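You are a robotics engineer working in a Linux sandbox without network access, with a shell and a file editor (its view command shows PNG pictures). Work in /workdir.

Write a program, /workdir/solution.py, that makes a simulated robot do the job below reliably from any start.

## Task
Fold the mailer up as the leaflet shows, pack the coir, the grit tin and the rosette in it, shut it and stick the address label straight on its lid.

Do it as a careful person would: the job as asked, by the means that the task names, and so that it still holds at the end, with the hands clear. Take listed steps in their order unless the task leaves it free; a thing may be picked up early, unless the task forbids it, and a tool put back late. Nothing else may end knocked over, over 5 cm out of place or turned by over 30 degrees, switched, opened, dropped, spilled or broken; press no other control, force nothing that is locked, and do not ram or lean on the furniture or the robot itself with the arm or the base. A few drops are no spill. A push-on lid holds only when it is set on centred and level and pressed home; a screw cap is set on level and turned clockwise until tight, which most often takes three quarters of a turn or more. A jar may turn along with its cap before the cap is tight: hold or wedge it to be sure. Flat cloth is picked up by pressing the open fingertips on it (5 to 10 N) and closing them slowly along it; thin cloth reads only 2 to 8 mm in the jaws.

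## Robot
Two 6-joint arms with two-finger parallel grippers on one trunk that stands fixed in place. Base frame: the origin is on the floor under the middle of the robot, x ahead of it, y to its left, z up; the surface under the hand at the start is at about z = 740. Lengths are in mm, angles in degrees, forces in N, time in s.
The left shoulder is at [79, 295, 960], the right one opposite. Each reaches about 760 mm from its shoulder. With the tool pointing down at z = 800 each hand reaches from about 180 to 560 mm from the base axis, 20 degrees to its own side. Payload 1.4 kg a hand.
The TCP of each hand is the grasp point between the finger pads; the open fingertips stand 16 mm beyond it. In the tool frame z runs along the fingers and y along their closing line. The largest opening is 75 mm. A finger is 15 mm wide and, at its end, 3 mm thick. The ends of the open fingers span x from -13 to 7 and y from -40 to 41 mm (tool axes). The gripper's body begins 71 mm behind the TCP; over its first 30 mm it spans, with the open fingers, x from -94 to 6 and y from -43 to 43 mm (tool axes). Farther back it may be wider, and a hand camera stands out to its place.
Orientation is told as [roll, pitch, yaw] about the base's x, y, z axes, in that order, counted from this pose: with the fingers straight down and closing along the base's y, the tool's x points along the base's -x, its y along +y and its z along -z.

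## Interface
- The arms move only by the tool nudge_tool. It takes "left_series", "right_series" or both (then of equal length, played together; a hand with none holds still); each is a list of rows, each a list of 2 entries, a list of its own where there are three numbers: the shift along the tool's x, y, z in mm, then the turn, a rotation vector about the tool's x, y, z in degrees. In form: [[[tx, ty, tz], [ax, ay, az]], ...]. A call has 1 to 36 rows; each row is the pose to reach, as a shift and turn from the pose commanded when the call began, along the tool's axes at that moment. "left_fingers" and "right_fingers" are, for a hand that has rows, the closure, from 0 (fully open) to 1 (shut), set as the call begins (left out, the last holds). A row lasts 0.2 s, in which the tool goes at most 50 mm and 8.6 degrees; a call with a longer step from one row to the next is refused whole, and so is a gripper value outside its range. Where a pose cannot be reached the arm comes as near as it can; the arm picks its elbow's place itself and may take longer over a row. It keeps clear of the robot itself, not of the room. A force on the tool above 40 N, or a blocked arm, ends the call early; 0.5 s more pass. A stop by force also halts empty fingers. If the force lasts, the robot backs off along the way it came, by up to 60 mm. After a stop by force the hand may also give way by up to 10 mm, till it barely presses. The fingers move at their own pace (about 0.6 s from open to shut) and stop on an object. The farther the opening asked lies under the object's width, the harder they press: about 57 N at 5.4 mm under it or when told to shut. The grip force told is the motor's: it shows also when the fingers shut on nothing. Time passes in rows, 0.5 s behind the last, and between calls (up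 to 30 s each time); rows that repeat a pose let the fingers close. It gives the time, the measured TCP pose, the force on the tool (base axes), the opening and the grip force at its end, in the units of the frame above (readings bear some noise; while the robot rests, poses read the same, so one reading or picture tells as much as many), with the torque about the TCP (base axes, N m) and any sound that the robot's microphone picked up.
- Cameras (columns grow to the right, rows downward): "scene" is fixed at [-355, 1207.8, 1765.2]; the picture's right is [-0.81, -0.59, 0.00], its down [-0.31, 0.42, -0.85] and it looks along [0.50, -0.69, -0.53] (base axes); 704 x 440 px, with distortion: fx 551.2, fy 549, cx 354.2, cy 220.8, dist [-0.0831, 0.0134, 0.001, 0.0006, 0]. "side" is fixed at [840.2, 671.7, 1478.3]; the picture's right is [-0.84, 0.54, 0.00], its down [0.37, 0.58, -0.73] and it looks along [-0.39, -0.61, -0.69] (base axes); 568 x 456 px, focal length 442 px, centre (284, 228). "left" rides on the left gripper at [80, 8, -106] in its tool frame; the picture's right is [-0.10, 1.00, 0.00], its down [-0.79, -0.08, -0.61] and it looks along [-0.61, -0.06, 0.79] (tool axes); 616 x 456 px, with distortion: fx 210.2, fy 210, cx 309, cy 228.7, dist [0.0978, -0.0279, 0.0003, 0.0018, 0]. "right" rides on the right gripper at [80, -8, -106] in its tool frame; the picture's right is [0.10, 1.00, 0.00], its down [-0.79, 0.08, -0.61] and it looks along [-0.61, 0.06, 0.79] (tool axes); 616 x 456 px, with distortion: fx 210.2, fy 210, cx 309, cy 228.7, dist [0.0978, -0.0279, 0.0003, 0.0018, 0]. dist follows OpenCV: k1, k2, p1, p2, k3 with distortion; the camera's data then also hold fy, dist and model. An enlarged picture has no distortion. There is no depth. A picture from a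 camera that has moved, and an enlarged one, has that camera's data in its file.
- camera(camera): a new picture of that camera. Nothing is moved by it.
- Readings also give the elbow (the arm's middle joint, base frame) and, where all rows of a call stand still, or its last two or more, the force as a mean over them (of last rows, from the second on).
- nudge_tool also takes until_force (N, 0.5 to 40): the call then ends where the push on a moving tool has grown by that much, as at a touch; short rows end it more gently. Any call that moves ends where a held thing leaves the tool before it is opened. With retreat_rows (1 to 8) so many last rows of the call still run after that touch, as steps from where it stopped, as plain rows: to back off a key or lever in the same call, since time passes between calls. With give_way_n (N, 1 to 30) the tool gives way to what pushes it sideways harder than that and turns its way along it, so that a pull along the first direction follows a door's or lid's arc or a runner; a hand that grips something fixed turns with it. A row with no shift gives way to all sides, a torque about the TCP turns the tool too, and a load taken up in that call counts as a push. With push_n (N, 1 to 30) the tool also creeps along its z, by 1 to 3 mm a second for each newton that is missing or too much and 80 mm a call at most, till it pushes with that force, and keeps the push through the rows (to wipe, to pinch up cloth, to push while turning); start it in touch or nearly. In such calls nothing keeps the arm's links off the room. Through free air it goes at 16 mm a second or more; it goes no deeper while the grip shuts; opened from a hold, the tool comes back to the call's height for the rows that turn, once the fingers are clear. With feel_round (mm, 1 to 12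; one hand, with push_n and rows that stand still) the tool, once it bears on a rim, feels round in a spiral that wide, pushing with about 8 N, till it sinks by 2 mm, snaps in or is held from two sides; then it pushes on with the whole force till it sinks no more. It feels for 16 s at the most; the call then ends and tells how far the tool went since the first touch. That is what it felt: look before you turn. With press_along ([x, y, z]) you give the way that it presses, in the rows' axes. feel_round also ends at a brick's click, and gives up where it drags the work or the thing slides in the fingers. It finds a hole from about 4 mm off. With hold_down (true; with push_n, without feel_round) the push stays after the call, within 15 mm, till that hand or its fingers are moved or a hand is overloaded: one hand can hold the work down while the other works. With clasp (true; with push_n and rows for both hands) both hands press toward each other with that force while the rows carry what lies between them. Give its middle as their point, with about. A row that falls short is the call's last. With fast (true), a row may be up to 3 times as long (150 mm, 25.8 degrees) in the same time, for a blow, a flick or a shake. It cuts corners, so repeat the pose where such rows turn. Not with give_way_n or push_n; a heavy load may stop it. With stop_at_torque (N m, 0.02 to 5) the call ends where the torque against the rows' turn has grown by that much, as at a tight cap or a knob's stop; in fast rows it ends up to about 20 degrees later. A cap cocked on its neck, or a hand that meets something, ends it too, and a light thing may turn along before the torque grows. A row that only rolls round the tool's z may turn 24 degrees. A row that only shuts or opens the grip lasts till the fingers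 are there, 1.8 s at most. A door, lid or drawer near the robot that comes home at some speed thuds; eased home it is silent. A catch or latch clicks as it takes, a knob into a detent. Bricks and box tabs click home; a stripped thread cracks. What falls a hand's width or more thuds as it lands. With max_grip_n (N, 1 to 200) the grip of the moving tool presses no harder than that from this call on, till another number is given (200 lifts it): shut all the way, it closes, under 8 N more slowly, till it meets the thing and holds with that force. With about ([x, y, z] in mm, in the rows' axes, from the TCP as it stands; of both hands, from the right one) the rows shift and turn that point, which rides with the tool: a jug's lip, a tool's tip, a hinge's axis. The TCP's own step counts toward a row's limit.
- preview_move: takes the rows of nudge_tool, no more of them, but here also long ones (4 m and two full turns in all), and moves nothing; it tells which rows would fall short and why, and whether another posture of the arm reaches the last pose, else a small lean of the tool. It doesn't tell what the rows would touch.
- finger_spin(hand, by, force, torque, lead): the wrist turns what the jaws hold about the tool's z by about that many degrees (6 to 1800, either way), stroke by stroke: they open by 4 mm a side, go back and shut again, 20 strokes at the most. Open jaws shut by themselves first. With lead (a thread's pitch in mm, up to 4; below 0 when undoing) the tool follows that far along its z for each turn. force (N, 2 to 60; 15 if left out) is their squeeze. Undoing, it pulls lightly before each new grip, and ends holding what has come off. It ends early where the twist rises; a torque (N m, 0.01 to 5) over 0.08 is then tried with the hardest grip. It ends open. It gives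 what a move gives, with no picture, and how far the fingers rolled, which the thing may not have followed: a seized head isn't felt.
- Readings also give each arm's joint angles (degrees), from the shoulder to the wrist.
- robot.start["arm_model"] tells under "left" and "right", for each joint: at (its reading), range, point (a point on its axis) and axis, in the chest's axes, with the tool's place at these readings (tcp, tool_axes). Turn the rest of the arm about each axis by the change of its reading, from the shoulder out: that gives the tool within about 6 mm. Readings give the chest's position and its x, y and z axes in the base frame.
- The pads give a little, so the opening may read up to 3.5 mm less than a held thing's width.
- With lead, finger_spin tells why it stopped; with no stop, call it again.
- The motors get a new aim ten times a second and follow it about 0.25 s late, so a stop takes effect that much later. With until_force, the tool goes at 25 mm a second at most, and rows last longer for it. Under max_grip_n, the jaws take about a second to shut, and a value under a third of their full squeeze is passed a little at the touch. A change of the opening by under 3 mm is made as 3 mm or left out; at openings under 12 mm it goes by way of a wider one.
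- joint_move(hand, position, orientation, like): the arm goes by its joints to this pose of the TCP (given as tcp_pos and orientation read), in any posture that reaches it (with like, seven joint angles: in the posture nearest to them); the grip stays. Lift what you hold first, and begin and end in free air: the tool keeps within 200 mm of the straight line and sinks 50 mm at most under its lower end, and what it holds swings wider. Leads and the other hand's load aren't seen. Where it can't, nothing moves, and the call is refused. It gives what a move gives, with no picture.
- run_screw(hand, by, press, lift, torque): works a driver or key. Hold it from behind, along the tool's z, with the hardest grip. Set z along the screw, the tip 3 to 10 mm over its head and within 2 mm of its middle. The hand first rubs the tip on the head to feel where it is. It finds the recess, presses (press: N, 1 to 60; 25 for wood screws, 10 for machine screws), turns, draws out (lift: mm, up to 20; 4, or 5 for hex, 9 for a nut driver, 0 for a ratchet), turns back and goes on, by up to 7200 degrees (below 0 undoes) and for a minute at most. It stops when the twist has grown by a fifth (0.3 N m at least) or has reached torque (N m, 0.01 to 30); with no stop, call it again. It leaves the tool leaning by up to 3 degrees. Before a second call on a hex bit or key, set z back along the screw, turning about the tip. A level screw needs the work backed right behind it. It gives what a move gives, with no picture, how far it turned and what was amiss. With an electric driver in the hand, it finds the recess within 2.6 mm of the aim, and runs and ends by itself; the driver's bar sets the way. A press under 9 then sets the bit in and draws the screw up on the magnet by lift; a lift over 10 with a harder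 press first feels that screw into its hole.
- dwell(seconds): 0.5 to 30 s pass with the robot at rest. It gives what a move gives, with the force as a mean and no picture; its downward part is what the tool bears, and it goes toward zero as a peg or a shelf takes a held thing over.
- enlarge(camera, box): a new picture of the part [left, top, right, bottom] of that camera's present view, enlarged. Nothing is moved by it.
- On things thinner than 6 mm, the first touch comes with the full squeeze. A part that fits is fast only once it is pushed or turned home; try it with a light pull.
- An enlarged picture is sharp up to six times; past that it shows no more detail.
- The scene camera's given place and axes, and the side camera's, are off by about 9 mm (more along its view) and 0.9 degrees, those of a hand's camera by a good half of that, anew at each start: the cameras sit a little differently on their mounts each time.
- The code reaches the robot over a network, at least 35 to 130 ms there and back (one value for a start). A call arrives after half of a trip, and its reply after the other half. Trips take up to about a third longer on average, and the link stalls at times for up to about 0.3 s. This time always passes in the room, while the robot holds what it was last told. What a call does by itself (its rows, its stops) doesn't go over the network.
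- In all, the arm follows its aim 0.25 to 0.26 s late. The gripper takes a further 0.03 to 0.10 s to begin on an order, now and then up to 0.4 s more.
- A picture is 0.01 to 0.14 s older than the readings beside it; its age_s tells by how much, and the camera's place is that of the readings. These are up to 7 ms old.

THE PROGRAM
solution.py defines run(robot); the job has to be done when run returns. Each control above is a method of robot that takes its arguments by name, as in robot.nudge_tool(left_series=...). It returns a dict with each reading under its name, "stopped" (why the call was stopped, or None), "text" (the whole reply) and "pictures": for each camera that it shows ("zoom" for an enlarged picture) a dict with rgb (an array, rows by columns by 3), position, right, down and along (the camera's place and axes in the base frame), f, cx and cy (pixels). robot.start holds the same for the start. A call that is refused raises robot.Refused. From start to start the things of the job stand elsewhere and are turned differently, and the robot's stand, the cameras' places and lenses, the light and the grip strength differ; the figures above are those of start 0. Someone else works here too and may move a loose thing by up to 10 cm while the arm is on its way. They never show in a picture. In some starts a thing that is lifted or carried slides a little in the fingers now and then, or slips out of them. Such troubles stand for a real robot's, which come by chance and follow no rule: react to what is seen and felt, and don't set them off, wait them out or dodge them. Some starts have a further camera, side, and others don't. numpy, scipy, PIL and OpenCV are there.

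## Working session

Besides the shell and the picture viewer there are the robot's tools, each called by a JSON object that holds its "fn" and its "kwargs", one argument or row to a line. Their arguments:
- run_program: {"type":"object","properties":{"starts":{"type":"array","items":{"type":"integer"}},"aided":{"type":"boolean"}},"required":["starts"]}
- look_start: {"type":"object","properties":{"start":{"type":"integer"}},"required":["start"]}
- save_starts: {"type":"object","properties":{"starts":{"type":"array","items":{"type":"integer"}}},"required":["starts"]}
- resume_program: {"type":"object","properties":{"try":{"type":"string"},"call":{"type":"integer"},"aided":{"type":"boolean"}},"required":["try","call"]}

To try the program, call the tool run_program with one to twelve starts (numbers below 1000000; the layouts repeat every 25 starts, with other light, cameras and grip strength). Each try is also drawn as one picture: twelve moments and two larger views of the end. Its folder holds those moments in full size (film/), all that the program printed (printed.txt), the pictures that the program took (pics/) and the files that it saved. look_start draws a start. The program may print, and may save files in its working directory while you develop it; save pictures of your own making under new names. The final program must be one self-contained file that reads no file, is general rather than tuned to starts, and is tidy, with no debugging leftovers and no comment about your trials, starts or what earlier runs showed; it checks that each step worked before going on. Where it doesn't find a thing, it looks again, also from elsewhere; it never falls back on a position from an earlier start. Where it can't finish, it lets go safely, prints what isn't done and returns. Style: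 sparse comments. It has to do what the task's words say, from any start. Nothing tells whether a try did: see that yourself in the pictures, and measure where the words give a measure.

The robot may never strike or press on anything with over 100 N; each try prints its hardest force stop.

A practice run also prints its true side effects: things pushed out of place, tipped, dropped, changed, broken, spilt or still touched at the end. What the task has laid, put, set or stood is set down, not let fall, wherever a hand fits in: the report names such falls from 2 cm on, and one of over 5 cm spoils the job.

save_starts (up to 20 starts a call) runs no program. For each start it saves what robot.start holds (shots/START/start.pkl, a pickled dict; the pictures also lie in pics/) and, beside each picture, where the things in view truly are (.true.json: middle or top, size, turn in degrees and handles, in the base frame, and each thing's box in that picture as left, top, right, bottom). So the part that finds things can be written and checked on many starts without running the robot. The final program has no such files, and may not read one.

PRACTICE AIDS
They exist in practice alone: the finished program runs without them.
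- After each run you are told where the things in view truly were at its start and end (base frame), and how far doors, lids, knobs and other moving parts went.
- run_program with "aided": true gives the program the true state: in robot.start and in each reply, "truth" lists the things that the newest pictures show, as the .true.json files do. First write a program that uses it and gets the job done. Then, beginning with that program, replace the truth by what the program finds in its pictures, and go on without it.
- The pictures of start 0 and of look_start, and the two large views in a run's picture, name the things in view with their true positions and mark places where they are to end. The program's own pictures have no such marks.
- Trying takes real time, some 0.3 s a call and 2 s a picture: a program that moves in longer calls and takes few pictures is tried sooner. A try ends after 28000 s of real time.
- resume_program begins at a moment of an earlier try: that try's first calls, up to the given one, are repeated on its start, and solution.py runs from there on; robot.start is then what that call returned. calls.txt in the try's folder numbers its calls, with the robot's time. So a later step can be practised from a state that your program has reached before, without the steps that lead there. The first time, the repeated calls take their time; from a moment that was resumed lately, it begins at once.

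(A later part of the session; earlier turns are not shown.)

```bash
cd /workdir && cat bot.py
```

```text
from see import *
import re
JOINTS=[0,1,3,4,5,6]
def lean(ahead=0,out=0):
    "Direction from fingertip to wrist for a lean away from the robot and outward."
    return unit([np.tan(np.radians(ahead)),np.tan(np.radians(out)),1])
def slant(rise,around): return vec(cd(rise)*sd(around),cd(rise)*cd(around),sd(rise))
def heading(c):
    "The camera's side of the hand: 0 is outward, -90 is toward the robot."
    return vec(sd(c),cd(c),0)
class Frame:
    "A place on the table. Each hand sees it mirrored: a runs away from the robot and b outward."
    def __init__(s,x,y,yaw):
        s.o=vec(x,y,TABLE); s.yaw=yaw; s.R=rv((0,0,yaw))
    def axes(s,h): return s.R*(1,SG[h],1)
    def __call__(s,h,tip,up=UP,cam=-90,at=TIP,pad=None):
        A=s.axes(h); T=axes(-A@up,A@(heading(cam) if np.isscalar(cam) else vec(*cam))); p=s.o+A@vec(*tip)-T@at
        if pad is not None: p=p-T[:,1]*np.sign(T[:,1]@A@vec(*pad))*norm(pad)
        return p,T
    def local(s,h,X): return s.axes(h).T@(X-s.o)
    def moved(s,a=0,b=0,turn=0): return Frame(*(s.o+s.R@(a,b,0))[:2],s.yaw+turn)
def reading(r,h):
    T=Rotation.from_euler('xyz',r[h+'_orientation'],degrees=True).as_matrix()@DOWN
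    return vec(*r[h+'_tcp_pos']),T,vec(*r[h+'_joint angles'])[JOINTS]
class Shot:
    "A hand's picture, with the camera's place in the tool's axes."
    def __init__(s,h,picture,r):
        s.h=h; s.cam=Cam(picture); p,T,s.q=reading(r,h); s.mount=T.T@(s.cam.o-p),T.T@s.cam.R
    def place(s,err):
        p,T=true_pose(s.h,s.q,err)
        return p+T@(s.mount[0]+err[12:15]),T@rv(err[15:])@s.mount[1]
    def view(s,err):
        s.cam.o,s.cam.R=s.place(err[s.h])
        return s.cam
def calibrate(sights,tips,blank):
    "Both arms' errors and the blank's place, from where each picture shows the blank and the fingertips."
    def unpack(z): return {L:z[:18]*SPREAD,R:z[18:36]*SPREAD},Mailer(blank.o+(*z[36:38]*30,0),rv(UP*z[38]*5)@blank.R)
    def misfit(z):
        err,box=unpack(z); out=[]
        for shot,o,Q in sights:
            o1,Q1=shot.place(err[shot.h]); d=np.r_[(box.o+box.R@(o+160*Q[:,2])-o1-160*Q1[:,2])/.9,np.degrees(cv2.Rodrigues(box.R@Q@Q1.T)[0][:,0])/.22]
            out+=list(d/np.sqrt(1+norm(d)/4))
        for shot,rays,points in tips:
            e=err[shot.h]; d=(points-shot.mount[0]-e[12:15])@rv(e[15:])@shot.mount[1]; d=(d[:,:2]/d[:,2:]-rays).ravel()*300
            out+=list(d/np.sqrt(1+norm(d)/4))
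        return np.r_[out,z]
    best=least_squares(misfit,np.zeros(39),method='lm',ftol=1e-4)
    return *unpack(best.x),norm(best.fun[:6*len(sights)].reshape(-1,6),1)
def sight(shot,box):
    return shot,box.R.T@(shot.cam.o-box.o),box.R.T@shot.cam.R
def tip_sight(shot,width):
    points=vec((6.2,-2-width/2,16),(6.2,2+width/2,16)) if width>10 else vec((5.9,0,16))
    cam=shot.cam; found=fingertips(cam,cam.px((points-shot.mount[0])@shot.mount[1]@cam.R.T+cam.o))
    return [] if found is None else [(shot,(cam.ray(found)@cam.R)[:,:2],points)]
class Failed(Exception):
    "A step did not work."
def need(fine,trouble):
    if not fine: raise Failed(trouble)
def lifted(pose,z): return pose[0]+UP*z,pose[1]
def drawn(pose,back): return pose[0]-pose[1][:,2]*back,pose[1]
def turned(pose,pivot,turn): return pivot+rv(turn)@(pose[0]-pivot),rv(turn)@pose[1]
def carried(pose,M,T): return T.o+T.R@M.R.T@(pose[0]-M.o),T.R@M.R.T@pose[1]
def block(*spans): return np.stack(np.meshgrid(*[np.linspace(a,b,int(b-a)//22+2) for a,b in spans]),-1).reshape(-1,3)
# The hand's fingers, body, camera and wrist, in the tool's axes.
HAND=np.concatenate([block((-26,7),(-8,8),(-10,16)),block((-55,7),(-22,22),(-52,-33)),block((-97,5),(-42,42),(-87,-58)),block((70,100),(-23,23),(-125,-95)),block((-110,-14),(-30,30),(-200,-140))])
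def off_trunk(p,T):
    P=HAND@T.T+p
    return (P[:,0]-np.minimum(162,155-.18*(P[:,2]-900))).min()
def margin(h,*poses): return min(min(ik(h,*pose)[1],off_trunk(*pose)/2+4) for pose in poses)
class Bot:
    "The two arms, commanded and read in true poses."
    def __init__(s,robot):
        s.robot=robot; s.last=robot.start; s.err={h:np.zeros(18) for h in SG}; s.cmd={}; s.pressed={}; s.stop=None; s.misfit=[]; s.seen={}; s.clicks=0
        s.sync(L,R)
    def call(s,name,**kw):
        r=getattr(s.robot,name)(**kw)
        if 'left_tcp_pos' in r: s.last=r
        s.clicks+=sum(line.count('click') for line in r['text'].split('\n') if line.startswith('heard'))
        return r
    def pose(s,h):
        p,T,q=reading(s.last,h); P,_,T0=fk(h,q); p1,T1=true_pose(h,q,s.err[h])
        return p+p1-P[6],T1@T0.T@T
    def tip(s,h,at=TIP):
        p,T=s.pose(h)
        return p+T@at
    def force(s,h): return vec(*s.last.get(h+'_mean force',s.last[h+'_wrist_force']))
    def width(s,h): return s.last[h+'_grip_width']
    def sync(s,*hands):
        for h in hands: s.cmd[h]=s.pose(h)
    def recalibrate(s,sights,tips,blank):
        s.err,blank,s.misfit=calibrate(sights,tips,blank); s.sync(L,R)
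        return blank
    def level(s,h): s.cmd[h]=np.r_[s.cmd[h][0][:2],s.pose(h)[0][2]],s.cmd[h][1]
    def send(s,rows,jaws=None,along=None,**options):
        "Plays poses; tells whether all of them were played."
        for i in range(0,len(next(iter(rows.values()))),36):
            args=dict(options)
            for h in rows:
                p0,T0=read_pose(h,s.cmd[h],s.err[h]); poses=[read_pose(h,row,s.err[h]) for row in rows[h][i:i+36]]
                args[h+'_series']=[[(T0.T@(p-p0)).round(3).tolist(),logR(T0.T@T).round(3).tolist()] for p,T in poses]
                if jaws and h in jaws: args[h+'_fingers']=1-jaws[h]/75
                if along is not None: args['press_along']=(s.cmd[h][1].T@unit(along)).round(4).tolist()
                s.cmd[h]=rows[h][i:i+36][-1]
            r=s.call('nudge_tool',**args); s.stop=r['stopped'] or ('out of reach' if 'out of reach' in r['text'] else None)
            if s.stop:
                s.sync(*rows); s.row=i+int((re.findall(r'row (\d+)',r['text']) or [1])[0])
                return False
        return True
    def insist(s,ways,jaws=None,**options):
        "A move that goes on when card gives way between the fingers."
        for _ in range(3):
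            if s.go(ways,jaws,**options) or 'left the tool' not in s.stop: break
    def go(s,ways,jaws=None,step=25,turn=6,rest=0,**options):
        "Moves the hands together through their lists of poses, and passes over those that are out of reach."
        ways={h:[s.cmd[h]]+(w if isinstance(w,list) else [w]) for h,w in ways.items()}; rows={h:[] for h in ways}; leg=[]
        for k in range(1,max(map(len,ways.values()))):
            legs={h:(w[min(k-1,len(w)-1)],w[min(k,len(w)-1)]) for h,w in ways.items()}
            n=1+int(max(max(norm(b[0]-a[0])/step,norm(logR(a[1].T@b[1]))/turn) for a,b in legs.values())); leg+=[k]*n
            for h,(a,b) in legs.items():
                d=logR(a[1].T@b[1]); rows[h]+=[(a[0]+(b[0]-a[0])*i/n,a[1]@rv(d*i/n)) for i in range(1,n+1)]
        if s.send({h:w+w[-1:]*rest for h,w in rows.items()},jaws,**options): return True
        k=leg[min(s.row,len(leg))-1]
        return s.stop=='out of reach' and k<leg[-1] and s.go({h:w[k+1:] or w[-1:] for h,w in ways.items()},jaws,step,turn,rest,**options)
    def leave(s,h,way,**options):
        "A move that has to take a hand clear of the card."
        s.go({h:way},**options); end=way[-1] if isinstance(way,list) else way
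        need(norm(s.pose(h)[0]-end[0])<30,'the '+h+' hand did not get clear')
    def travel(s,goals,jaws=None,step=35):
        "Nearly straight moves in free air on which the wrists turn as their joints do."
        def between(h,k):
            (p0,T0),(p1,T1)=s.cmd[h],goals[h]; P,_,T=fk(h,ik(h,p0,T0)[0]*(1-k)+ik(h,p1,T1)[0]*k); p=p0+(p1-p0)*k
            return p if margin(h,(p,T))>4 else P[6],T
        for _ in range(2):
            if s.go({h:[between(h,k) for k in (.25,.5,.75)]+[goals[h]] for h in goals},jaws,step,8,1): return s.settle(*goals,tries=1,tol=7)
            if s.stop!='out of reach': break
        need(all(norm(s.cmd[h][0]-p)<15 for h,(p,T) in goals.items()),'a hand did not get through: '+s.stop)
    def reaches(s,h,pose):
        p0,T0=read_pose(h,s.cmd[h],s.err[h]); q0,q1=ik(h,p0,T0)[0],ik(h,*read_pose(h,pose,s.err[h]))[0]
        rows=[fk(h,q0+(q1-q0)*k) for k in (.25,.5,.75,1)]
        text=s.call('preview_move',**{h+'_series':[[(T0.T@(P[6]-p0)).tolist(),logR(T0.T@T).tolist()] for P,_,T in rows]})['text']
        return 'row 4' not in text
    def shift(s,ways,jaws=None,**options):
        return s.send({h:[(s.cmd[h][0]+d,s.cmd[h][1]) for d in ds] for h,ds in ways.items()},jaws,**options)
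    def jaws(s,h,width,rows=2,**options): return s.shift({h:[0*UP]*rows},{h:width},**options)
    def settle(s,*hands,tries=2,tol=1.2):
        "Takes out what a hand in free air stands off its command."
        goal=dict(s.cmd)
        for _ in range(tries):
            off={h:goal[h][0]-s.pose(h)[0] for h in hands}
            if max(map(norm,off.values()))<tol: break
            if not s.shift({h:[d*min(.8,12/(norm(d)+1e-9))]*2 for h,d in off.items()}): return
        s.cmd.update(goal)
    def turn(s,h,axis,angle,at,step=3,**options):
        p,T=s.cmd[h]; n=int(abs(angle)/step)+1
        return s.send({h:[turned((p,T),p+T@at,axis*angle*min(1,i/n)) for i in range(1,n+2)]},**options)
    def feel(s,h,force=8):
        "Lowers the hand till it stands on something."
        for rows in (5,3,3,3,3,3):
            z=s.tip(h)[2]; s.shift({h:[0*UP]*rows},push_n=force,along=-UP)
            if z-s.tip(h)[2]<1 or s.force(h)[2]>force+1: break
        s.level(h)
    def hold(s,h,force=22):
        s.feel(h); s.pressed[h]=0*UP; more=force-8
        for _ in range(3):
            d=give(h,s.pose(h),-UP*more,TIP); n=int(norm(d)/8)+1; s.pressed[h]=s.pressed[h]+d
            s.shift({h:[d*min(1,i/n) for i in range(1,n+2)]}); more=force+2-s.force(h)[2]
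            if more<5: break
    def unhold(s,h,away=50*UP):
        d=-s.pressed.pop(h,0*UP); s.shift({h:[d/2,d,d]+[d+away*i/3 for i in (1,2,3,3)]}); s.sync(h)
    @property
    def place(s): return Frame(*s.box.o[:2],np.degrees(np.arctan2(-s.box.R[0,1],s.box.R[1,1])))
    def expect(s,place=None,**angles):
        "Tells the model of the mailer what has been done to it."
        if place: s.box=Mailer(place.o,place.R,s.box.A)
        s.box.A.update({n.replace('_',' '):a for n,a in angles.items()})
    def shot(s,h):
        r=s.call('camera',camera=h)
        return Shot(h,r['pictures'][h],s.last)
def give(h,pose,force,at):
    "How far the command has to lead for a fingertip to push with this force."
    P,A,T=fk(h,ik(h,*pose)[0]); J=np.cross(A,(P[6]+T@at-P[:6])/1000).T
    return 1000*J@(J.T@force/STIFFNESS)
def lead(h,pose,force,at=EDGE): return pose[0]+give(h,pose,force,at),pose[1]
```

```bash
cd /workdir && cat eye.py kin.py see.py
```

```text
from bot import *
VIEWS=[((-20,120,130),(-10,10),-90),((30,130,110),(-5,20),0),((-40,130,110),(-35,10),-45),((20,120,120),(-25,15),-160),((70,130,130),(-4,5),-60),((-50,130,120),(-5,38),-90)]
def parked(h): return vec(300,SG[h]*300,930),DOWN
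def park(B,*hands,jaws=None):
    B.go({h:lifted(B.cmd[h],max(0,890-B.cmd[h][0][2])) for h in hands},step=35)
    B.travel({h:parked(h) for h in hands},jaws)
def seen(found): return found[2]>40 and found[1]>.27*found[2]
def fit_blank(cam,blank):
    "The blank as a badly known camera sees it."
    spread=about(blank,cam.o,8,3); best=fit(cam,blank,spread)
    for u,v in [(1,0),(-1,0),(0,1),(0,-1),(1,1),(-1,-1),(1,-1),(-1,1)]:
        if best[1]>max(30,.36*best[2]): break
        best=max(best,fit(cam,moved(blank,spread[:,3:]@(cam.R@(u,v,0))*1.2),spread),key=lambda f:f[1])
    return best
def find_blank(B):
    cams=[B.shot(h).view(B.err) for h in SG]+[Cam(B.call('camera',camera='scene')['pictures']['scene'])]
    found=[(fit(cam,guess,about(guess,cam.o,8,2)),guess) for cam in cams for guess in blank_guesses(cam)]
    best,guess=max(found,key=lambda f:f[0][1])
    print('blank',guess.o,best[1:])  #D
    return guess if seen(best) else None
def survey(B):
    "Finds the flat blank and learns from pictures of it how far the arms' readings are off."
    park(B,L,R,jaws={L:75,R:75}); tips=[t for h in SG for t in tip_sight(B.shot(h),B.width(h))]
    for attempt in range(4):
        blank=find_blank(B)
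        if blank is None:
            B.travel({h:(vec(260+40*attempt,SG[h]*(150+30*attempt),980),DOWN) for h in SG}); continue
        W=Frame(np.clip(blank.o[0],350,400),np.clip(blank.o[1],-30,50),0); sights=[]
        for i in range(len(VIEWS)):
            views={L:VIEWS[i],R:VIEWS[i-2]}
            B.travel({h:W(h,tip,lean(*up),cam) for h,(tip,up,cam) in views.items()},{L:0,R:0})
            for h in SG:
                shot=B.shot(h); tips+=tip_sight(shot,0); found=fit_blank(shot.view(B.err),blank)
                print(h,i,'%.0f/%d'%found[1:],end=' ')  #D
                if seen(found): sights.append(sight(shot,found[0]))
            if sights: blank=B.recalibrate(sights,tips,blank)
        good={h:sum(s.h==h and e<4 for (s,_,_),e in zip(sights,B.misfit)) for h in SG}
        print(good,B.misfit)  #D
        if min(good.values())>3 and sum(good.values())>=len(sights)-1: return blank
        B.err={h:np.zeros(18) for h in SG}; B.sync(L,R); park(B,L,R)
    raise Failed('the blank was not found')
def lookout(M,h):
    p,T=Frame(*M.o[:2],np.clip(M.yaw*SG[h],-8,16)*SG[h])(h,(-55,215,170),lean(-8,20))
    return p+(max(0,4-off_trunk(p,T)),0,0),T
def search(cam,box,tilt,loose):
    "Tries places all around the one where the mailer was."
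    guesses=[moved(box,np.r_[x,y,0,0,0,turn,np.zeros(len(NAMES)-1)]) for x in range(-110,111,22) for y in range(-110,111,22) for turn in (-20,-10,0,10,20) if x*x+y*y<125**2]
    rough=[fit(cam,guess,about(guess,guess.o,10,4)[:,[0,1,5]],(7,3.5)) for guess in guesses]
    return max((follow(cam,f[0],5,tilt,**loose) for f in sorted(rough,key=lambda f:.2*f[2]-f[1])[:4]),key=lambda f:f[1])
def look(B,h,shift=8,tilt=0,free=True,**loose):
    "Brings the model of the mailer up to date from a hand's picture; a free hand may look from elsewhere."
    for attempt in range(3):
        cam=B.shot(h).view(B.err); box,share,_=follow(cam,B.box,shift,tilt,**loose)
        B.judge(h,cam,shift,tilt,loose,box,share)  #D
        if share<.3: box,share,_=max((box,share,_),search(cam,B.box,tilt,loose),key=lambda f:f[1])
        if share>=.27:
            B.box=box
            return B.place
        if not free: break
        B.go({h:lifted(B.cmd[h],max(0,900-B.cmd[h][0][2]))}); B.travel({h:lifted(lookout(B.place.moved(-25*attempt),h),25*attempt)})
    raise Failed('the mailer is not to be seen as it should be')
def approach(B,h,pose,jaws=None,**spread):
    "Goes to a pose by the mailer and looks from there, till the mailer is seen to stay put."
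    for _ in range(4):
        goal=pose(B.place); B.travel({h:goal},None if jaws is None else {h:jaws}); M=look(B,h,**spread)
        if norm(pose(M)[0]-B.cmd[h][0])<25: return M
    raise Failed('the mailer does not stay put')
def review(B,h,jaws=None,**spread): return approach(B,h,lambda M:lookout(M,h),jaws,**spread)
ROOM=Frame(0,0,0)
FOOT={'coir':9,'grit tin':9,'rosette':9,'label':75}
def spy(cam,name,foot,near=None,within=135):
    "The thing's place in this picture, or None."
    found=[(misfit,v) for misfit,v in find(cam,name,TABLE+foot) if misfit<(4.5 if name=='rosette' else 2.4)]
    if near is not None: found=[(misfit+norm(v[:2]-near.o[:2])/80,v) for misfit,v in found if norm(v[:2]-near.o[:2])<within]
    return Frame(*min(found,key=lambda f:f[0])[1]) if found else None
def scout(B,h,*names):
    "Looks over a hand's side of the table, from one place after another, till the things are found."
    missing=list(names)
    for x,y,pitch in ((390,390,20),(280,390,-8),(440,300,10),(370,490,25),(330,380,0),(430,260,25),(270,270,-8),(460,420,30),(260,480,-8)):
        B.travel({h:ROOM(h,(x,y,195),lean(-pitch,0))},{h:0}); cam=B.shot(h).view(B.err)
        for name in list(missing):
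            place=spy(cam,name,FOOT[name],B.seen.get(name),300)
            B.judge_thing(name,place,cam)  #D
            if place: B.seen[name]=place; missing.remove(name)
        if not missing: return
    raise Failed('not found: '+', '.join(missing))
def close_in(B,h,name,pose,jaws):
    "Goes to a pose by a thing and looks from there, till the thing is seen to stay put."
    for _ in range(5):
        was=B.seen[name]; B.travel({h:pose(was)},{h:jaws}); cam=B.shot(h).view(B.err); place=spy(cam,name,FOOT[name],was)
        B.judge_thing(name,place,cam)  #D
        if place is None: B.go({h:lifted(B.cmd[h],max(0,900-B.cmd[h][0][2]))}); scout(B,h,name); continue
        B.seen[name]=place
        if norm(place.o-was.o)<25: return place
    raise Failed('the '+name+' does not stay put')
def obstacles(B):
    "The feeder, the board and the goods as blocks: each one's place, half length, half width and height."
    row=B.seen['rosette'].o-B.seen['coir'].o; board=Frame(*B.seen['grit tin'].o[:2],np.degrees(np.arctan2(row[1],row[0])))
    return [(B.seen['label'].moved(38),(60,59,77)),(board,(130,50,9)),(board,(110,32,42))]
import numpy as np, cv2
from scipy.spatial.transform import Rotation
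from scipy.optimize import least_squares
from scipy.ndimage import gaussian_filter1d
L,R='left','right'
SG={L:1,R:-1}
OTHER={L:R,R:L}
TABLE=740.
def vec(*v): return np.array(v,float)
def norm(v,axis=None): return np.linalg.norm(v,axis=axis)
def unit(v): return np.asarray(v,float)/norm(v)
def sd(a): return np.sin(np.radians(a))
def cd(a): return np.cos(np.radians(a))
def rv(v): return cv2.Rodrigues(np.radians(vec(*v)))[0]
def logR(Q): return np.degrees(Rotation.from_matrix(Q).as_rotvec())
UP=vec(0,0,1)
DOWN=np.diag([-1.,1,-1])
TIP=vec(1,0,16)
EDGE=vec(7,0,16)
LIMITS=vec((-148,173),(-88,118),(2,175),(-88,88),(2,178),(-118,118))
STIFFNESS=vec(280,400,400,25,15,10)
def fk(h,q):
    "Points and axes of the six joints, then the TCP, and the tool's axes."
    y=300*SG[h]
    P=vec((60,y,919),(80,y,960),(80,y,1224),(325,y,1284),(325,y,1210),(325,y,1174.7),(281,y,1043.7))
    A=vec((0,0,-SG[h]),(0,1,0),(0,1,0),(0,1,0),(SG[h],0,0),(0,0,SG[h])); T=DOWN
    for i,angle in enumerate(q-vec(0,0,90,90,90,0)):
        Q=rv(A[i]*angle); P[i+1:]=P[i]+(P[i+1:]-P[i])@Q.T; A[i+1:]=A[i+1:]@Q.T; T=Q@T
    return P,A,T
def ik(h,p,T):
    "Joint angles for a pose, and the margin that is left to the limits."
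    W=p+T@(-44,0,-166.3)-(60,300*SG[h],960); az=np.degrees(np.arctan2(W[1],W[0])); Q=rv((0,0,-az)); W=Q@W; T=Q@T
    pitch=np.degrees(np.arctan2(-T[0,2],-T[2,2])); side=np.degrees(np.arcsin(np.clip(T[1,2],-1,1)))
    x,z=W[0]-20+74*sd(pitch),W[2]+74*cd(pitch); upper,fore,far=264,np.hypot(245,60),np.hypot(x,z)
    bend=np.degrees(np.arccos(np.clip((far**2-upper**2-fore**2)/(2*upper*fore),-1,1)))
    q2=np.degrees(np.arctan2(x,z)-np.arctan2(fore*sd(bend),upper+fore*cd(bend))); q3=bend+13.76
    Q=(rv((0,pitch,0))@rv((side,0,0))).T@T@DOWN
    q=vec(-SG[h]*az,q2,q3,180+pitch-q2-q3,90+SG[h]*side,SG[h]*np.degrees(np.arctan2(Q[1,0],Q[0,0])))
    return q,min((q-LIMITS[:,0]).min(),(LIMITS[:,1]-q).min(),(upper+fore-far)/2)
def axes(z,x):
    z=unit(z); x=unit(x-z*(x@z))
    return np.stack([x,np.cross(z,x),z],1)
# An arm's errors: joint offsets, shift and turn of its foot, shift and turn of its camera.
SPREAD=np.repeat([1.,2.5,4,.6,7,.5],3)
def true_pose(h,q,err):
    P,A,T=fk(h,q); sag=np.zeros(6)
    sag[3:5]=.0045*np.cross(A[3:5],P[6]+T@(-35,0,-95)-P[3:5])@-UP
    P,A,T=fk(h,q+err[:6]+sag); Q=rv(err[9:12])
    return P[1]+err[6:9]+Q@(P[6]-P[1]),Q@T
def read_pose(h,pose,err):
    "What the readings show when the tool truly is at this pose."
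    p,T=pose
    for _ in range(2):
        q=ik(h,p,T)[0]; P,A,T0=fk(h,q); p1,T1=true_pose(h,q,err); p,T=pose[0]+P[6]-p1,T0@T1.T@pose[1]
    return p,T
from kin import *
class Cam:
    def __init__(s,p):
        s.rgb=p['rgb']; s.o=vec(*p['position'])
        s.R=Rotation.from_matrix(np.stack([p['right'],p['down'],p['along']],1)).as_matrix()
        s.f=vec(p['f'],p.get('fy',p['f'])); s.c=vec(p['cx'],p['cy']); s.dist=vec(*p.get('dist',[0]*5))
        I=np.log(s.rgb.astype(np.float32)+12); s.tone=I.mean(2); s.warm=I[...,0]-I[...,2]
        grey=(cv2.blur(s.warm,(3,3))<.2)&(s.tone<4.8)
        s.arm=cv2.dilate(cv2.morphologyEx(grey.astype(np.uint8),cv2.MORPH_OPEN,np.ones((7,7))),np.ones((9,9)))
        s.img=np.dstack([s.tone,1.6*cv2.GaussianBlur(s.warm,(0,0),.7),s.arm.astype(np.float32)])
    def px(s,X):
        d=(X-s.o)@s.R; z=np.maximum(d[...,2],1); x,y=np.clip(d[...,0]/z,-1.9,1.9),np.clip(d[...,1]/z,-1.9,1.9)
        k1,k2,p1,p2,k3=s.dist; r=np.minimum(x*x+y*y,3.2); g=1+k1*r+k2*r*r+k3*r**3
        return np.stack([x*g+2*p1*x*y+p2*(r+2*x*x),y*g+p1*(r+2*y*y)+2*p2*x*y],-1)*s.f+s.c
    def ray(s,uv):
        K=np.array([[s.f[0],0,s.c[0]],[0,s.f[1],s.c[1]],[0,0,1]])
        n=cv2.undistortPointsIter(np.array(uv,float).reshape(-1,1,2),K,s.dist,None,None,(3,40,1e-8))[:,0]
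        return (np.c_[n,np.ones(len(n))]@s.R.T).reshape(*np.shape(uv)[:-1],3)
    def on(s,uv,z): r=s.ray(uv); return s.o+r*(z-s.o[2])/r[...,2:]
    def at(s,uv,img=None):
        m=uv.reshape(len(uv),-1,2).astype(np.float32); img=s.img if img is None else img
        v=cv2.remap(img,m[...,0],m[...,1],cv2.INTER_LINEAR,borderValue=(0,0,1) if img is s.img else 0)
        return v.reshape(*uv.shape[:-1],*img.shape[2:])
def mirrored(P): return P+[(a,-b) for a,b in P[::-1]]
# name: parent, a point of the hinge, its axis, the flat outline
PARTS={'base':(None,(0,0),(0,1,0),mirrored([(-64,103),(64,103)])),
 'front':('base',(-64,0),(0,1,0),mirrored([(-133.5,100),(-64,100)])),
 'back':('base',(64,0),(0,-1,0),mirrored([(64,100),(133,100)])),
 'lid':('back',(133,0),(0,-1,0),mirrored([(133,93),(258,93)])),
 'tuck':('lid',(258,0),(0,-1,0),mirrored([(258,87),(298,87),(309,84),(317,76),(320,65)]))}
for g,k in ((1,'left'),(-1,'right')):
    for n,(parent,b,P) in {
        'front ear':('front',100,[(-67,100),(-67,157),(-71,161),(-116,161),(-128.5,136),(-131,100)]),
        'back ear':('back',100,[(67,100),(67,157),(71,161),(116,161),(128.5,136),(131,100)]),
        'wing':('lid',93,[(135,93),(136,100),(144,117),(161,137),(188,154),(230,154),(251,93)]),
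        'outer':('base',103,[(-66,103),(-66,173),(66,173),(66,103)]),
        'top':(k+' outer',172,[(-63,172),(-63,179),(63,179),(63,172)]),
        'inner':(k+' top',179,[(-62,179),(-58.5,246),(58.5,246),(62,179)])}.items():
        PARTS[k+' '+n]=(parent,(0,g*b),(g,0,0),[(a,g*v) for a,v in P])
NAMES=list(PARTS)
def chain(n): return [n]+chain(PARTS[n][0]) if n else []
MOVES=np.array([[m in chain(n) for m in NAMES] for n in NAMES])
CUT,CREASE,SLOT=0,1,2
def edgelets():
    E=[]
    def add(i,u,v,kind,out):
        n=max(1,round(np.linalg.norm(v-u)/13))
        E.extend(np.r_[i,kind,u+(v-u)*(j+.5)/n,0,(v-u)/n,0,out,0] for j in range(n))
    def along(n,u,v): return all(abs(np.cross(np.r_[w-PARTS[n][1],0],PARTS[n][2])[2])<1.5 for w in (u,v))
    for i,n in enumerate(NAMES):
        P=np.array(PARTS[n][3],float)
        for u,v in zip(P,np.roll(P,-1,0)):
            out=unit([u[1]-v[1],v[0]-u[0]]); out*=np.sign(out@(u-P.mean(0)))
            if i and along(n,u,v): add(i,u,v,CREASE,out)
            elif np.linalg.norm(u-v)>7.5 and not any(PARTS[m][0]==n and along(m,u,v) for m in NAMES): add(i,u,v,CUT,out)
    for a in (-34,34):
        for b in (-96.7,96.7):
            add(0,vec(a-12,b),vec(a+12,b),SLOT,vec(0,1))
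            for e in (-1,1): add(0,vec(a+13.2*e,b-1.2),vec(a+13.2*e,b+1.2),CUT,vec(-e,0))
    E=np.array(E)
    return E[:,0].astype(int),E[:,1].astype(int),E[:,2:5],E[:,5:8],E[:,8:]
PANEL,KIND,MID,SPAN,OUT=edgelets()
def sides(P):
    P=np.array(P,float); N=(np.roll(P,-1,0)-P)[:,::-1]*(1,-1); N/=np.linalg.norm(N,axis=1)[:,None]
    N*=np.sign(((P-P.mean(0))*N).sum(1))[:,None]
    return N,(N*P).sum(1)
SIDES=[sides(PARTS[n][3]) for n in NAMES]
class Mailer:
    def __init__(s,o,R,A={}): s.o=vec(*o); s.R=np.array(R); s.A={n:A.get(n,0.) for n in NAMES}
    def copy(s): return Mailer(s.o,s.R,s.A)
    def panels(s):
        P={}
        for n,(parent,p,axis,_) in PARTS.items():
            Rp,tp=P[parent] if parent else (s.R,s.o+1.5*s.R[:,2]); Q=rv(vec(*axis)*s.A[n]); p=vec(*p,0)
            P[n]=Rp@Q,tp+Rp@(p-Q@p)
        return np.array([v[0] for v in P.values()]),np.array([v[1] for v in P.values()])
    def edges(s,eye):
        "middles and spans of the edge pieces, on the faces that are turned to the eye"
        Q,t=s.panels(); Qe=Q[PANEL]; turn=lambda V:np.einsum('nij,nj->ni',Qe,V)
        X=turn(MID)+t[PANEL]; N=Qe[:,:,2]
        return X+1.5*N*np.sign(((eye-X)*N).sum(1))[:,None],turn(SPAN)
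    def hidden(s,eye,X,slack=5):
        out=np.zeros(len(X),bool); far=np.linalg.norm(X-eye,axis=1)
        for Q,t,(N,c) in zip(*s.panels(),SIDES):
            e=(eye-t)@Q; x=(X-t)@Q; k=e[2]/(e[2]-x[:,2]+1e-9); hit=e[:2]+(x[:,:2]-e[:2])*k[:,None]
            out|=(k>0)&((1-k)*far>slack)&(abs(x[:,2])>1.6)&((hit@N.T-c).max(1)<1.5)
        return out
def smooth(P,sigma,order=0):
    return gaussian_filter1d(P,sigma,1,order=order,mode='nearest')
def profiles(cam,box,reach):
    "for each visible edge piece, how much the picture looks like it at each distance across it"
    X,T=box.edges(cam.o); U=cam.px(X[:,None]+T[:,None]*np.linspace(-.4,.4,7)[:,None]); u=U[:,3]; t=U[:,6]-U[:,0]
    size=np.linalg.norm(t,axis=1); n=t[:,::-1]*(1,-1)/(size[:,None]+1e-9); H,W=cam.tone.shape
    ok=~box.hidden(cam.o,X)&(abs(u-(W/2,H/2))<(W/2-4,H/2-4)).all(1)&((X-cam.o)@cam.R[:,2]>30)&(size>.5)
    i=np.flatnonzero(ok); d=np.arange(-reach,reach+.1,.5)
    if not len(i): return i,u[i],n[i],d,np.zeros((0,len(d))),0
    P=cam.at(U[i,None]+n[i,None,None]*d[:,None,None]).mean(2)
    step=2*np.linalg.norm(smooth(P[...,:2],1.6,1),axis=2)
    scale=np.linalg.norm(cam.px(X[i]+box.panels()[0][PANEL[i]].transpose(0,2,1)[:,0]*OUT[i,:1]+box.panels()[0][PANEL[i]].transpose(0,2,1)[:,1]*OUT[i,1:2])-u[i],axis=1)
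    widths=np.array([2.5,4,6,9]); pick=abs(np.log(widths/(4.5*scale[:,None]+1e-3))).argmin(1)
    valley=np.stack([w*w*smooth(P[...,0],w,2) for w in widths])[pick,np.arange(len(i))]
    flat=(KIND[i]==SLOT)|(KIND[i]==CREASE)&(abs(np.array(list(box.A.values())))[PANEL[i]]<15)
    g=np.where(flat[:,None],np.maximum(valley,0)/np.where(KIND[i]==SLOT,.12,.02)[:,None],step/.05)
    peak=(g>=np.roll(g,1,1))&(g>np.roll(g,-1,1))&(smooth(P[...,2],2)<.02)
    apart=u[i,None]-u[i]; across=abs((apart*n[i]).sum(2)); along=abs((apart*t[i]).sum(2))/size[i]
    piled=((across<2.5)&(along<.3*(size[i]+size[i,None]))&(abs(n[i]@n[i].T)>.9)).sum(1)
    return i,u[i],n[i],d,peak*g*g/(1+g*g)*(np.minimum(1,.3+size[i]/8)/piled)[:,None],((cam.at(u[i,None])[:,0,2]<.1)/piled).sum()
def twists(box,X,i):
    "motion of points of the panels for a unit of each of the mailer's parameters"
    Q,t=box.panels(); J=np.zeros((len(X),3,5+len(NAMES))); J[:,:,:3]=np.eye(3)
    for k in range(3): J[:,:,3+k]=np.cross(np.eye(3)[k],X-box.o)*np.pi/180
    for k,n in enumerate(NAMES[1:],1):
        J[:,:,5+k]=np.cross(Q[k]@PARTS[n][2],X-t[k]-Q[k]@(*PARTS[n][1],0))*np.pi/180*MOVES[PANEL[i],k][:,None]
    return J
def grad(cam,X,n): return np.stack([((cam.px(X+e*.1)-cam.px(X))*n).sum(1)*10 for e in np.eye(3)],1)
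def fit(cam,box,B,sigmas=(6,4,2.5,1.5,1,.8),z=None):
    """Moves the mailer onto the picture's edges. The columns of B are the changes of
    (x, y, z, turn about x, y, z, hinge angles) that one standard deviation allows."""
    z=np.zeros(B.shape[1]) if z is None else z; now=moved(box,B@z)
    for sigma in sigmas:
        i,u,n,d,g,count=profiles(cam,now,int(2.5*sigma+8))
        if len(i)<8: return box,0.,0
        X=now.edges(cam.o)[0][i]; J=np.einsum('ni,nij->nj',grad(cam,X,n),twists(now,X,i))@B; z0=z
        for _ in range(6):
            w=g*np.exp(-.5*((d-(J@(z-z0))[:,None])/sigma)**2); total=w.sum(1)
            aim=(w@d)/(total+1e-9)+J@z0; k=total/(total+.3)/max(sigma,1.5)**2
            z=np.linalg.solve(J.T*k@J+np.eye(len(z)),J.T*k@aim)
        now=moved(box,B@z)
    good=(g*np.exp(-.5*((d-(J@(z-z0))[:,None])/sigma)**2)).max(1)
    now.info=J.T*k@J; now.good=(i,good); now.z=z; now.res=aim-J@z; now.u=u
    return now,good.sum()-z@z/4,count
def moved(box,v): return Mailer(box.o+v[:3],rv(v[3:6])@box.R,{n:box.A[n]+a for n,a in zip(NAMES,np.r_[0,v[6:]])})
def about(box,point,shift,turn):
    "parameter changes for shifts and for turns about a point"
    B=np.zeros((5+len(NAMES),6)); B[:3,:3]=np.eye(3)*shift; B[3:6,3:]=np.eye(3)*turn
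    B[:3,3:]=np.cross(np.eye(3),box.o-point).T*np.radians(turn)
    return B
def likeness(cam,box):
    i,u,n,d,g,count=profiles(cam,box,6)
    return (g*np.exp(-d*d/4)).max(1,initial=0).sum()-.15*count
def follow(cam,box,shift=8,tilt=0,**loose):
    """The mailer as a picture shows it, from a guess that may be off by the given spreads.
    Also gives the share of edges found and the spread that is left to each angle."""
    hinges=[loose.get(n.replace(' ','_'),1.5) for n in NAMES[1:]]; rigid=about(box,box.o,1,1)*(shift,shift,2*tilt,tilt,tilt,shift/2.5)
    B=np.c_[about(box,cam.o,1,.3),rigid,np.eye(5+len(NAMES))[:,6:]*hinges]; e=np.eye(B.shape[1])
    def worth(z): return likeness(cam,moved(box,B@z))-z@z/4
    def refine(z,sigmas):
        now=fit(cam,box,B,sigmas,z)[0]
        return getattr(now,'z',z)
    starts=[0*e[0]]+[g*e[k] for k in (6,7,9,10,11) for g in (-1.3,1.3) if norm(B[:,k])>2]
    z=max((refine(z,(6,3.5,2,1.2)) for z in starts),key=worth)
    for _ in range(2):
        for k,spread in enumerate(hinges,12):
            if spread>4:
                best=max((z+e[k]*(v-z[k]) for v in np.arange(-2.6,2.7,max(3/spread,.09))),key=worth)
                if abs(best[k]-z[k])*spread>2: z=max(z,refine(best,(2,1.2)),key=worth)
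        z=max(z,refine(z,(4,2.5,1.5,1)),key=worth)
    now,score,count=fit(cam,box,B,(1,.8),z)
    if not count: return box,0,None
    doubt=np.sqrt(np.diag(B[:,6:]@np.linalg.inv(now.info+e)[6:,6:]@B[:,6:].T))
    found=moved(box,B[:,6:]@now.z[6:]); found.good=now.good  #D
    return found,score/(count+20),doubt
def draw(cam,box,scale=1):
    im=cv2.resize(cam.rgb,None,fx=scale,fy=scale,interpolation=cv2.INTER_CUBIC); X,T=box.edges(cam.o); ok=~box.hidden(cam.o,X)&((X-cam.o)@cam.R[:,2]>30)
    good=dict(zip(*box.good)) if hasattr(box,'good') else {}
    for j in np.flatnonzero(ok):
        a,b=(cam.px(X[j]+np.outer([-.25,.25],T[j]))+.5)*scale-.5
        cv2.line(im,tuple((a*16).astype(int)),tuple((b*16).astype(int)),(0,255,0) if good.get(j,0)>.3 else (255,0,255),1,cv2.LINE_AA,4)
    return im
def fingertips(cam,guess):
    "where the dark fingers end in a hand's picture, near the guessed pixels"
    out=[]; k=4
    for u in np.round(guess).astype(int):
        crop=cam.rgb[u[1]-30:u[1]+45,u[0]-40:u[0]+40].astype(np.float32)
        red=cv2.resize(cv2.GaussianBlur(crop[...,0],(0,0),.6),None,fx=k,fy=k,interpolation=cv2.INTER_CUBIC)
        level=(np.percentile(red[-60:],8)+np.median(red[:160]))/2
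        for _ in range(2):
            dark=cv2.morphologyEx((red<level).astype(np.uint8),cv2.MORPH_OPEN,np.ones((7,7)))
            n,label=cv2.connectedComponents(dark); low=label[-1][label[-1]>0]
            if not len(low): return None
            ys,xs=np.nonzero(label==np.bincount(low).argmax()); y=ys.min(); x=xs[ys<y+3*k].mean()
            if y<4*k or not 8*k<x<72*k: return None
            level=(np.percentile(red[y+5*k:y+20*k,int(x)-3*k:int(x)+3*k],15)+np.median(red[y-4*k:y+4*k,int(x)-8*k:int(x)+8*k]))/2
        out.append(u+(-40,-30)+(vec(x,y-.5)+.5)/k-.5)
    return np.array(out)
def overhead(cam,z,x,y,step,img=None):
    "The picture laid on the level plane at z; rows run along x and columns along y."
    X,Y=np.meshgrid(np.arange(*x,step),np.arange(*y,step),indexing='ij'); P=np.dstack([X,Y,X*0+z])
    return cam.at(np.where(((P-cam.o)@cam.R[:,2]>20)[...,None],cam.px(P),-9),img)
def blank_guesses(cam,count=3):
    "Places at which the outline of the flat blank parts greyer card from warmer wood."
    V=cv2.resize(overhead(cam,TABLE+3,(0,900),(-500,600),2.),None,fx=.5,fy=.5,interpolation=cv2.INTER_AREA)
    G=np.dstack(np.gradient(cv2.GaussianBlur(V[...,1],(0,0),1.2))); G*=(cv2.dilate(V[...,2],np.ones((3,3)))<.1)[...,None]/(norm(G,2)[...,None]+.03)
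    G=cv2.GaussianBlur(G.astype(np.float32),(0,0),1); found=[]; cut=(KIND==CUT)&(PANEL>0)
    for yaw in range(-48,49,3):
        Q=rv((0,0,yaw))[:2,:2]; K=np.zeros((171,171,2),np.float32); i=np.round(MID[cut,:2]@Q.T/4).astype(int)+85
        np.add.at(K,(i[:,0],i[:,1]),OUT[cut,:2]@Q.T)
        S=sum(cv2.filter2D(G[...,c],-1,K[...,c],borderType=cv2.BORDER_CONSTANT) for c in (0,1))[50:145,70:190]
        r,c=np.unravel_index(S.argmax(),S.shape); found.append((S.max(),201+4*r,-219+4*c,yaw))
    best=[]
    for f in sorted(found)[::-1]:
        if all(norm(vec(*f[1:])-b[1:])>12 for b in best): best.append(f)
    return [Mailer((x,y,TABLE),rv((0,0,yaw))) for _,x,y,yaw in best[:count]]
def ring(r,z): return [(r*cd(a),r*sd(a),z) for a in range(0,360,15)]
def slab(a,b,*heights): return [(u*a/2,v*b/2,z) for u in (-1,1) for v in (-1,1) for z in heights]
SHAPES={'coir':vec(*slab(64,44,1,22)),'grit tin':vec(*ring(25,22)),'rosette':vec(*ring(25,21),*ring(13,31),*ring(14,8)),'label':vec(*slab(92,100,0))}
FAN=vec(*ring(1,0))[:,:2]
def blobs(cam,name):
    "Outlines of the patches that have a thing's colour, judged against the wood's."
    I=np.log(cv2.GaussianBlur(cam.rgb,(0,0),.7)+12.); r,g,b=(I-np.median(I[cam.warm>=min(.5,cam.warm.max())],0)).transpose(2,0,1); green=g-.6*r-.4*b
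    masks=[green>.14] if name=='coir' else [green<-.11] if name=='rosette' else [(b-r>.34)&(b>v)&(green<.2) for v in (-.1,.2,.5)]
    for mask in masks:
        mask=cv2.morphologyEx(mask.astype(np.uint8),cv2.MORPH_OPEN,np.ones((2,2)),anchor=(0,0))
        mask=cv2.morphologyEx(np.roll(mask,(1,1),(0,1)),cv2.MORPH_CLOSE,np.ones((3,3)))
        yield from (c[:,0] for c in cv2.findContours(mask,cv2.RETR_EXTERNAL,cv2.CHAIN_APPROX_NONE)[0] if len(c)>20)
def find(cam,name,z):
    "Places (x, y, yaw) at which a thing that stands at height z fits the picture, each with its misfit in mm."
    shape=SHAPES[name]; found=[]
    def outline(v): return cam.px(shape@rv((0,0,v[2])).T+(*v[:2],z))
    for blob in blobs(cam,name):
        X=cam.on(blob.mean(0),z+shape[:,2].mean()); scale=norm(X-cam.o)/cam.f[0]; reach=(blob@FAN.T).max(0)
        if not (120<X[0]<780 and abs(X[1])<760 and (X-cam.o)@cam.R[:,2]>0): continue
        if not .5<cv2.contourArea(cv2.convexHull(blob))/cv2.contourArea(cv2.convexHull(outline((*X[:2],0)).astype(np.float32)))<1.7: continue
        def misfit(v): return np.r_[((outline(v)@FAN.T).max(0)+v[3]-reach)*scale,v[3]*2]
        turns={'coir':(0,45,90,135),'label':(-25,25)}.get(name,(0,))
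        best=min((least_squares(misfit,(*X[:2],yaw,0),loss='soft_l1',x_scale=(1,1,1,.5),max_nfev=25) for yaw in turns),key=lambda f:f.cost)
        found.append((np.sqrt(np.mean(best.fun**2)),best.x[:3]))
    return sorted(found,key=lambda f:f[0])
def hanging(dx,dy,turn,kink,sag,curl):
    "The corners of a label's free parts in the axes of the corner that is held."
    o,Q=vec(dx,dy-11,0),rv(UP*turn)@rv((0,kink,0)); corners=[]; end=30.7*vec(cd(curl),-sd(curl))
    for column,bend in enumerate((0,sag,curl)):
        Q=Q@rv((-bend,0,0)); line=[end+(30.7,0),(30.7,0),(0,0)]+[end*(-1,1)]*(column>0)
        corners+=[o+Q@(x,y,z) for x,z in line for y in (0,33.3)]; o=o+Q@(0,33.3,0)
    return np.array(corners)
def slip(cam,bend,Q):
    "Shift and turn of a label that hangs from a corner at bend with the axes Q, or None."
    mean,spread=vec(0,0,0,13,9,2),vec(5,5,6,6,5,2)
    def outline(z): return cam.px(hanging(*mean+spread*z[:6])@Q.T+bend+UP*z[6]*2)
    first=outline(np.zeros(7)); free=FAN@unit(cam.px(bend-15*Q[:,0])-first.mean(0))<.55; found=[]
    for blob in blobs(cam,'label'):
        if cv2.contourArea(blob)>1500 and norm(blob.mean(0)-first.mean(0))<70:
            reach=(blob@FAN.T).max(0)
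            found.append(least_squares(lambda z:np.r_[((outline(z)@FAN.T).max(0)-reach)[free],z],np.zeros(7),loss='soft_l1'))
    best=min(found,key=lambda f:f.cost,default=None)
    print('slip costs',[f.cost for f in found])  #D
    return spread[:3]*best.x[:3] if best and best.cost<14 else None
```

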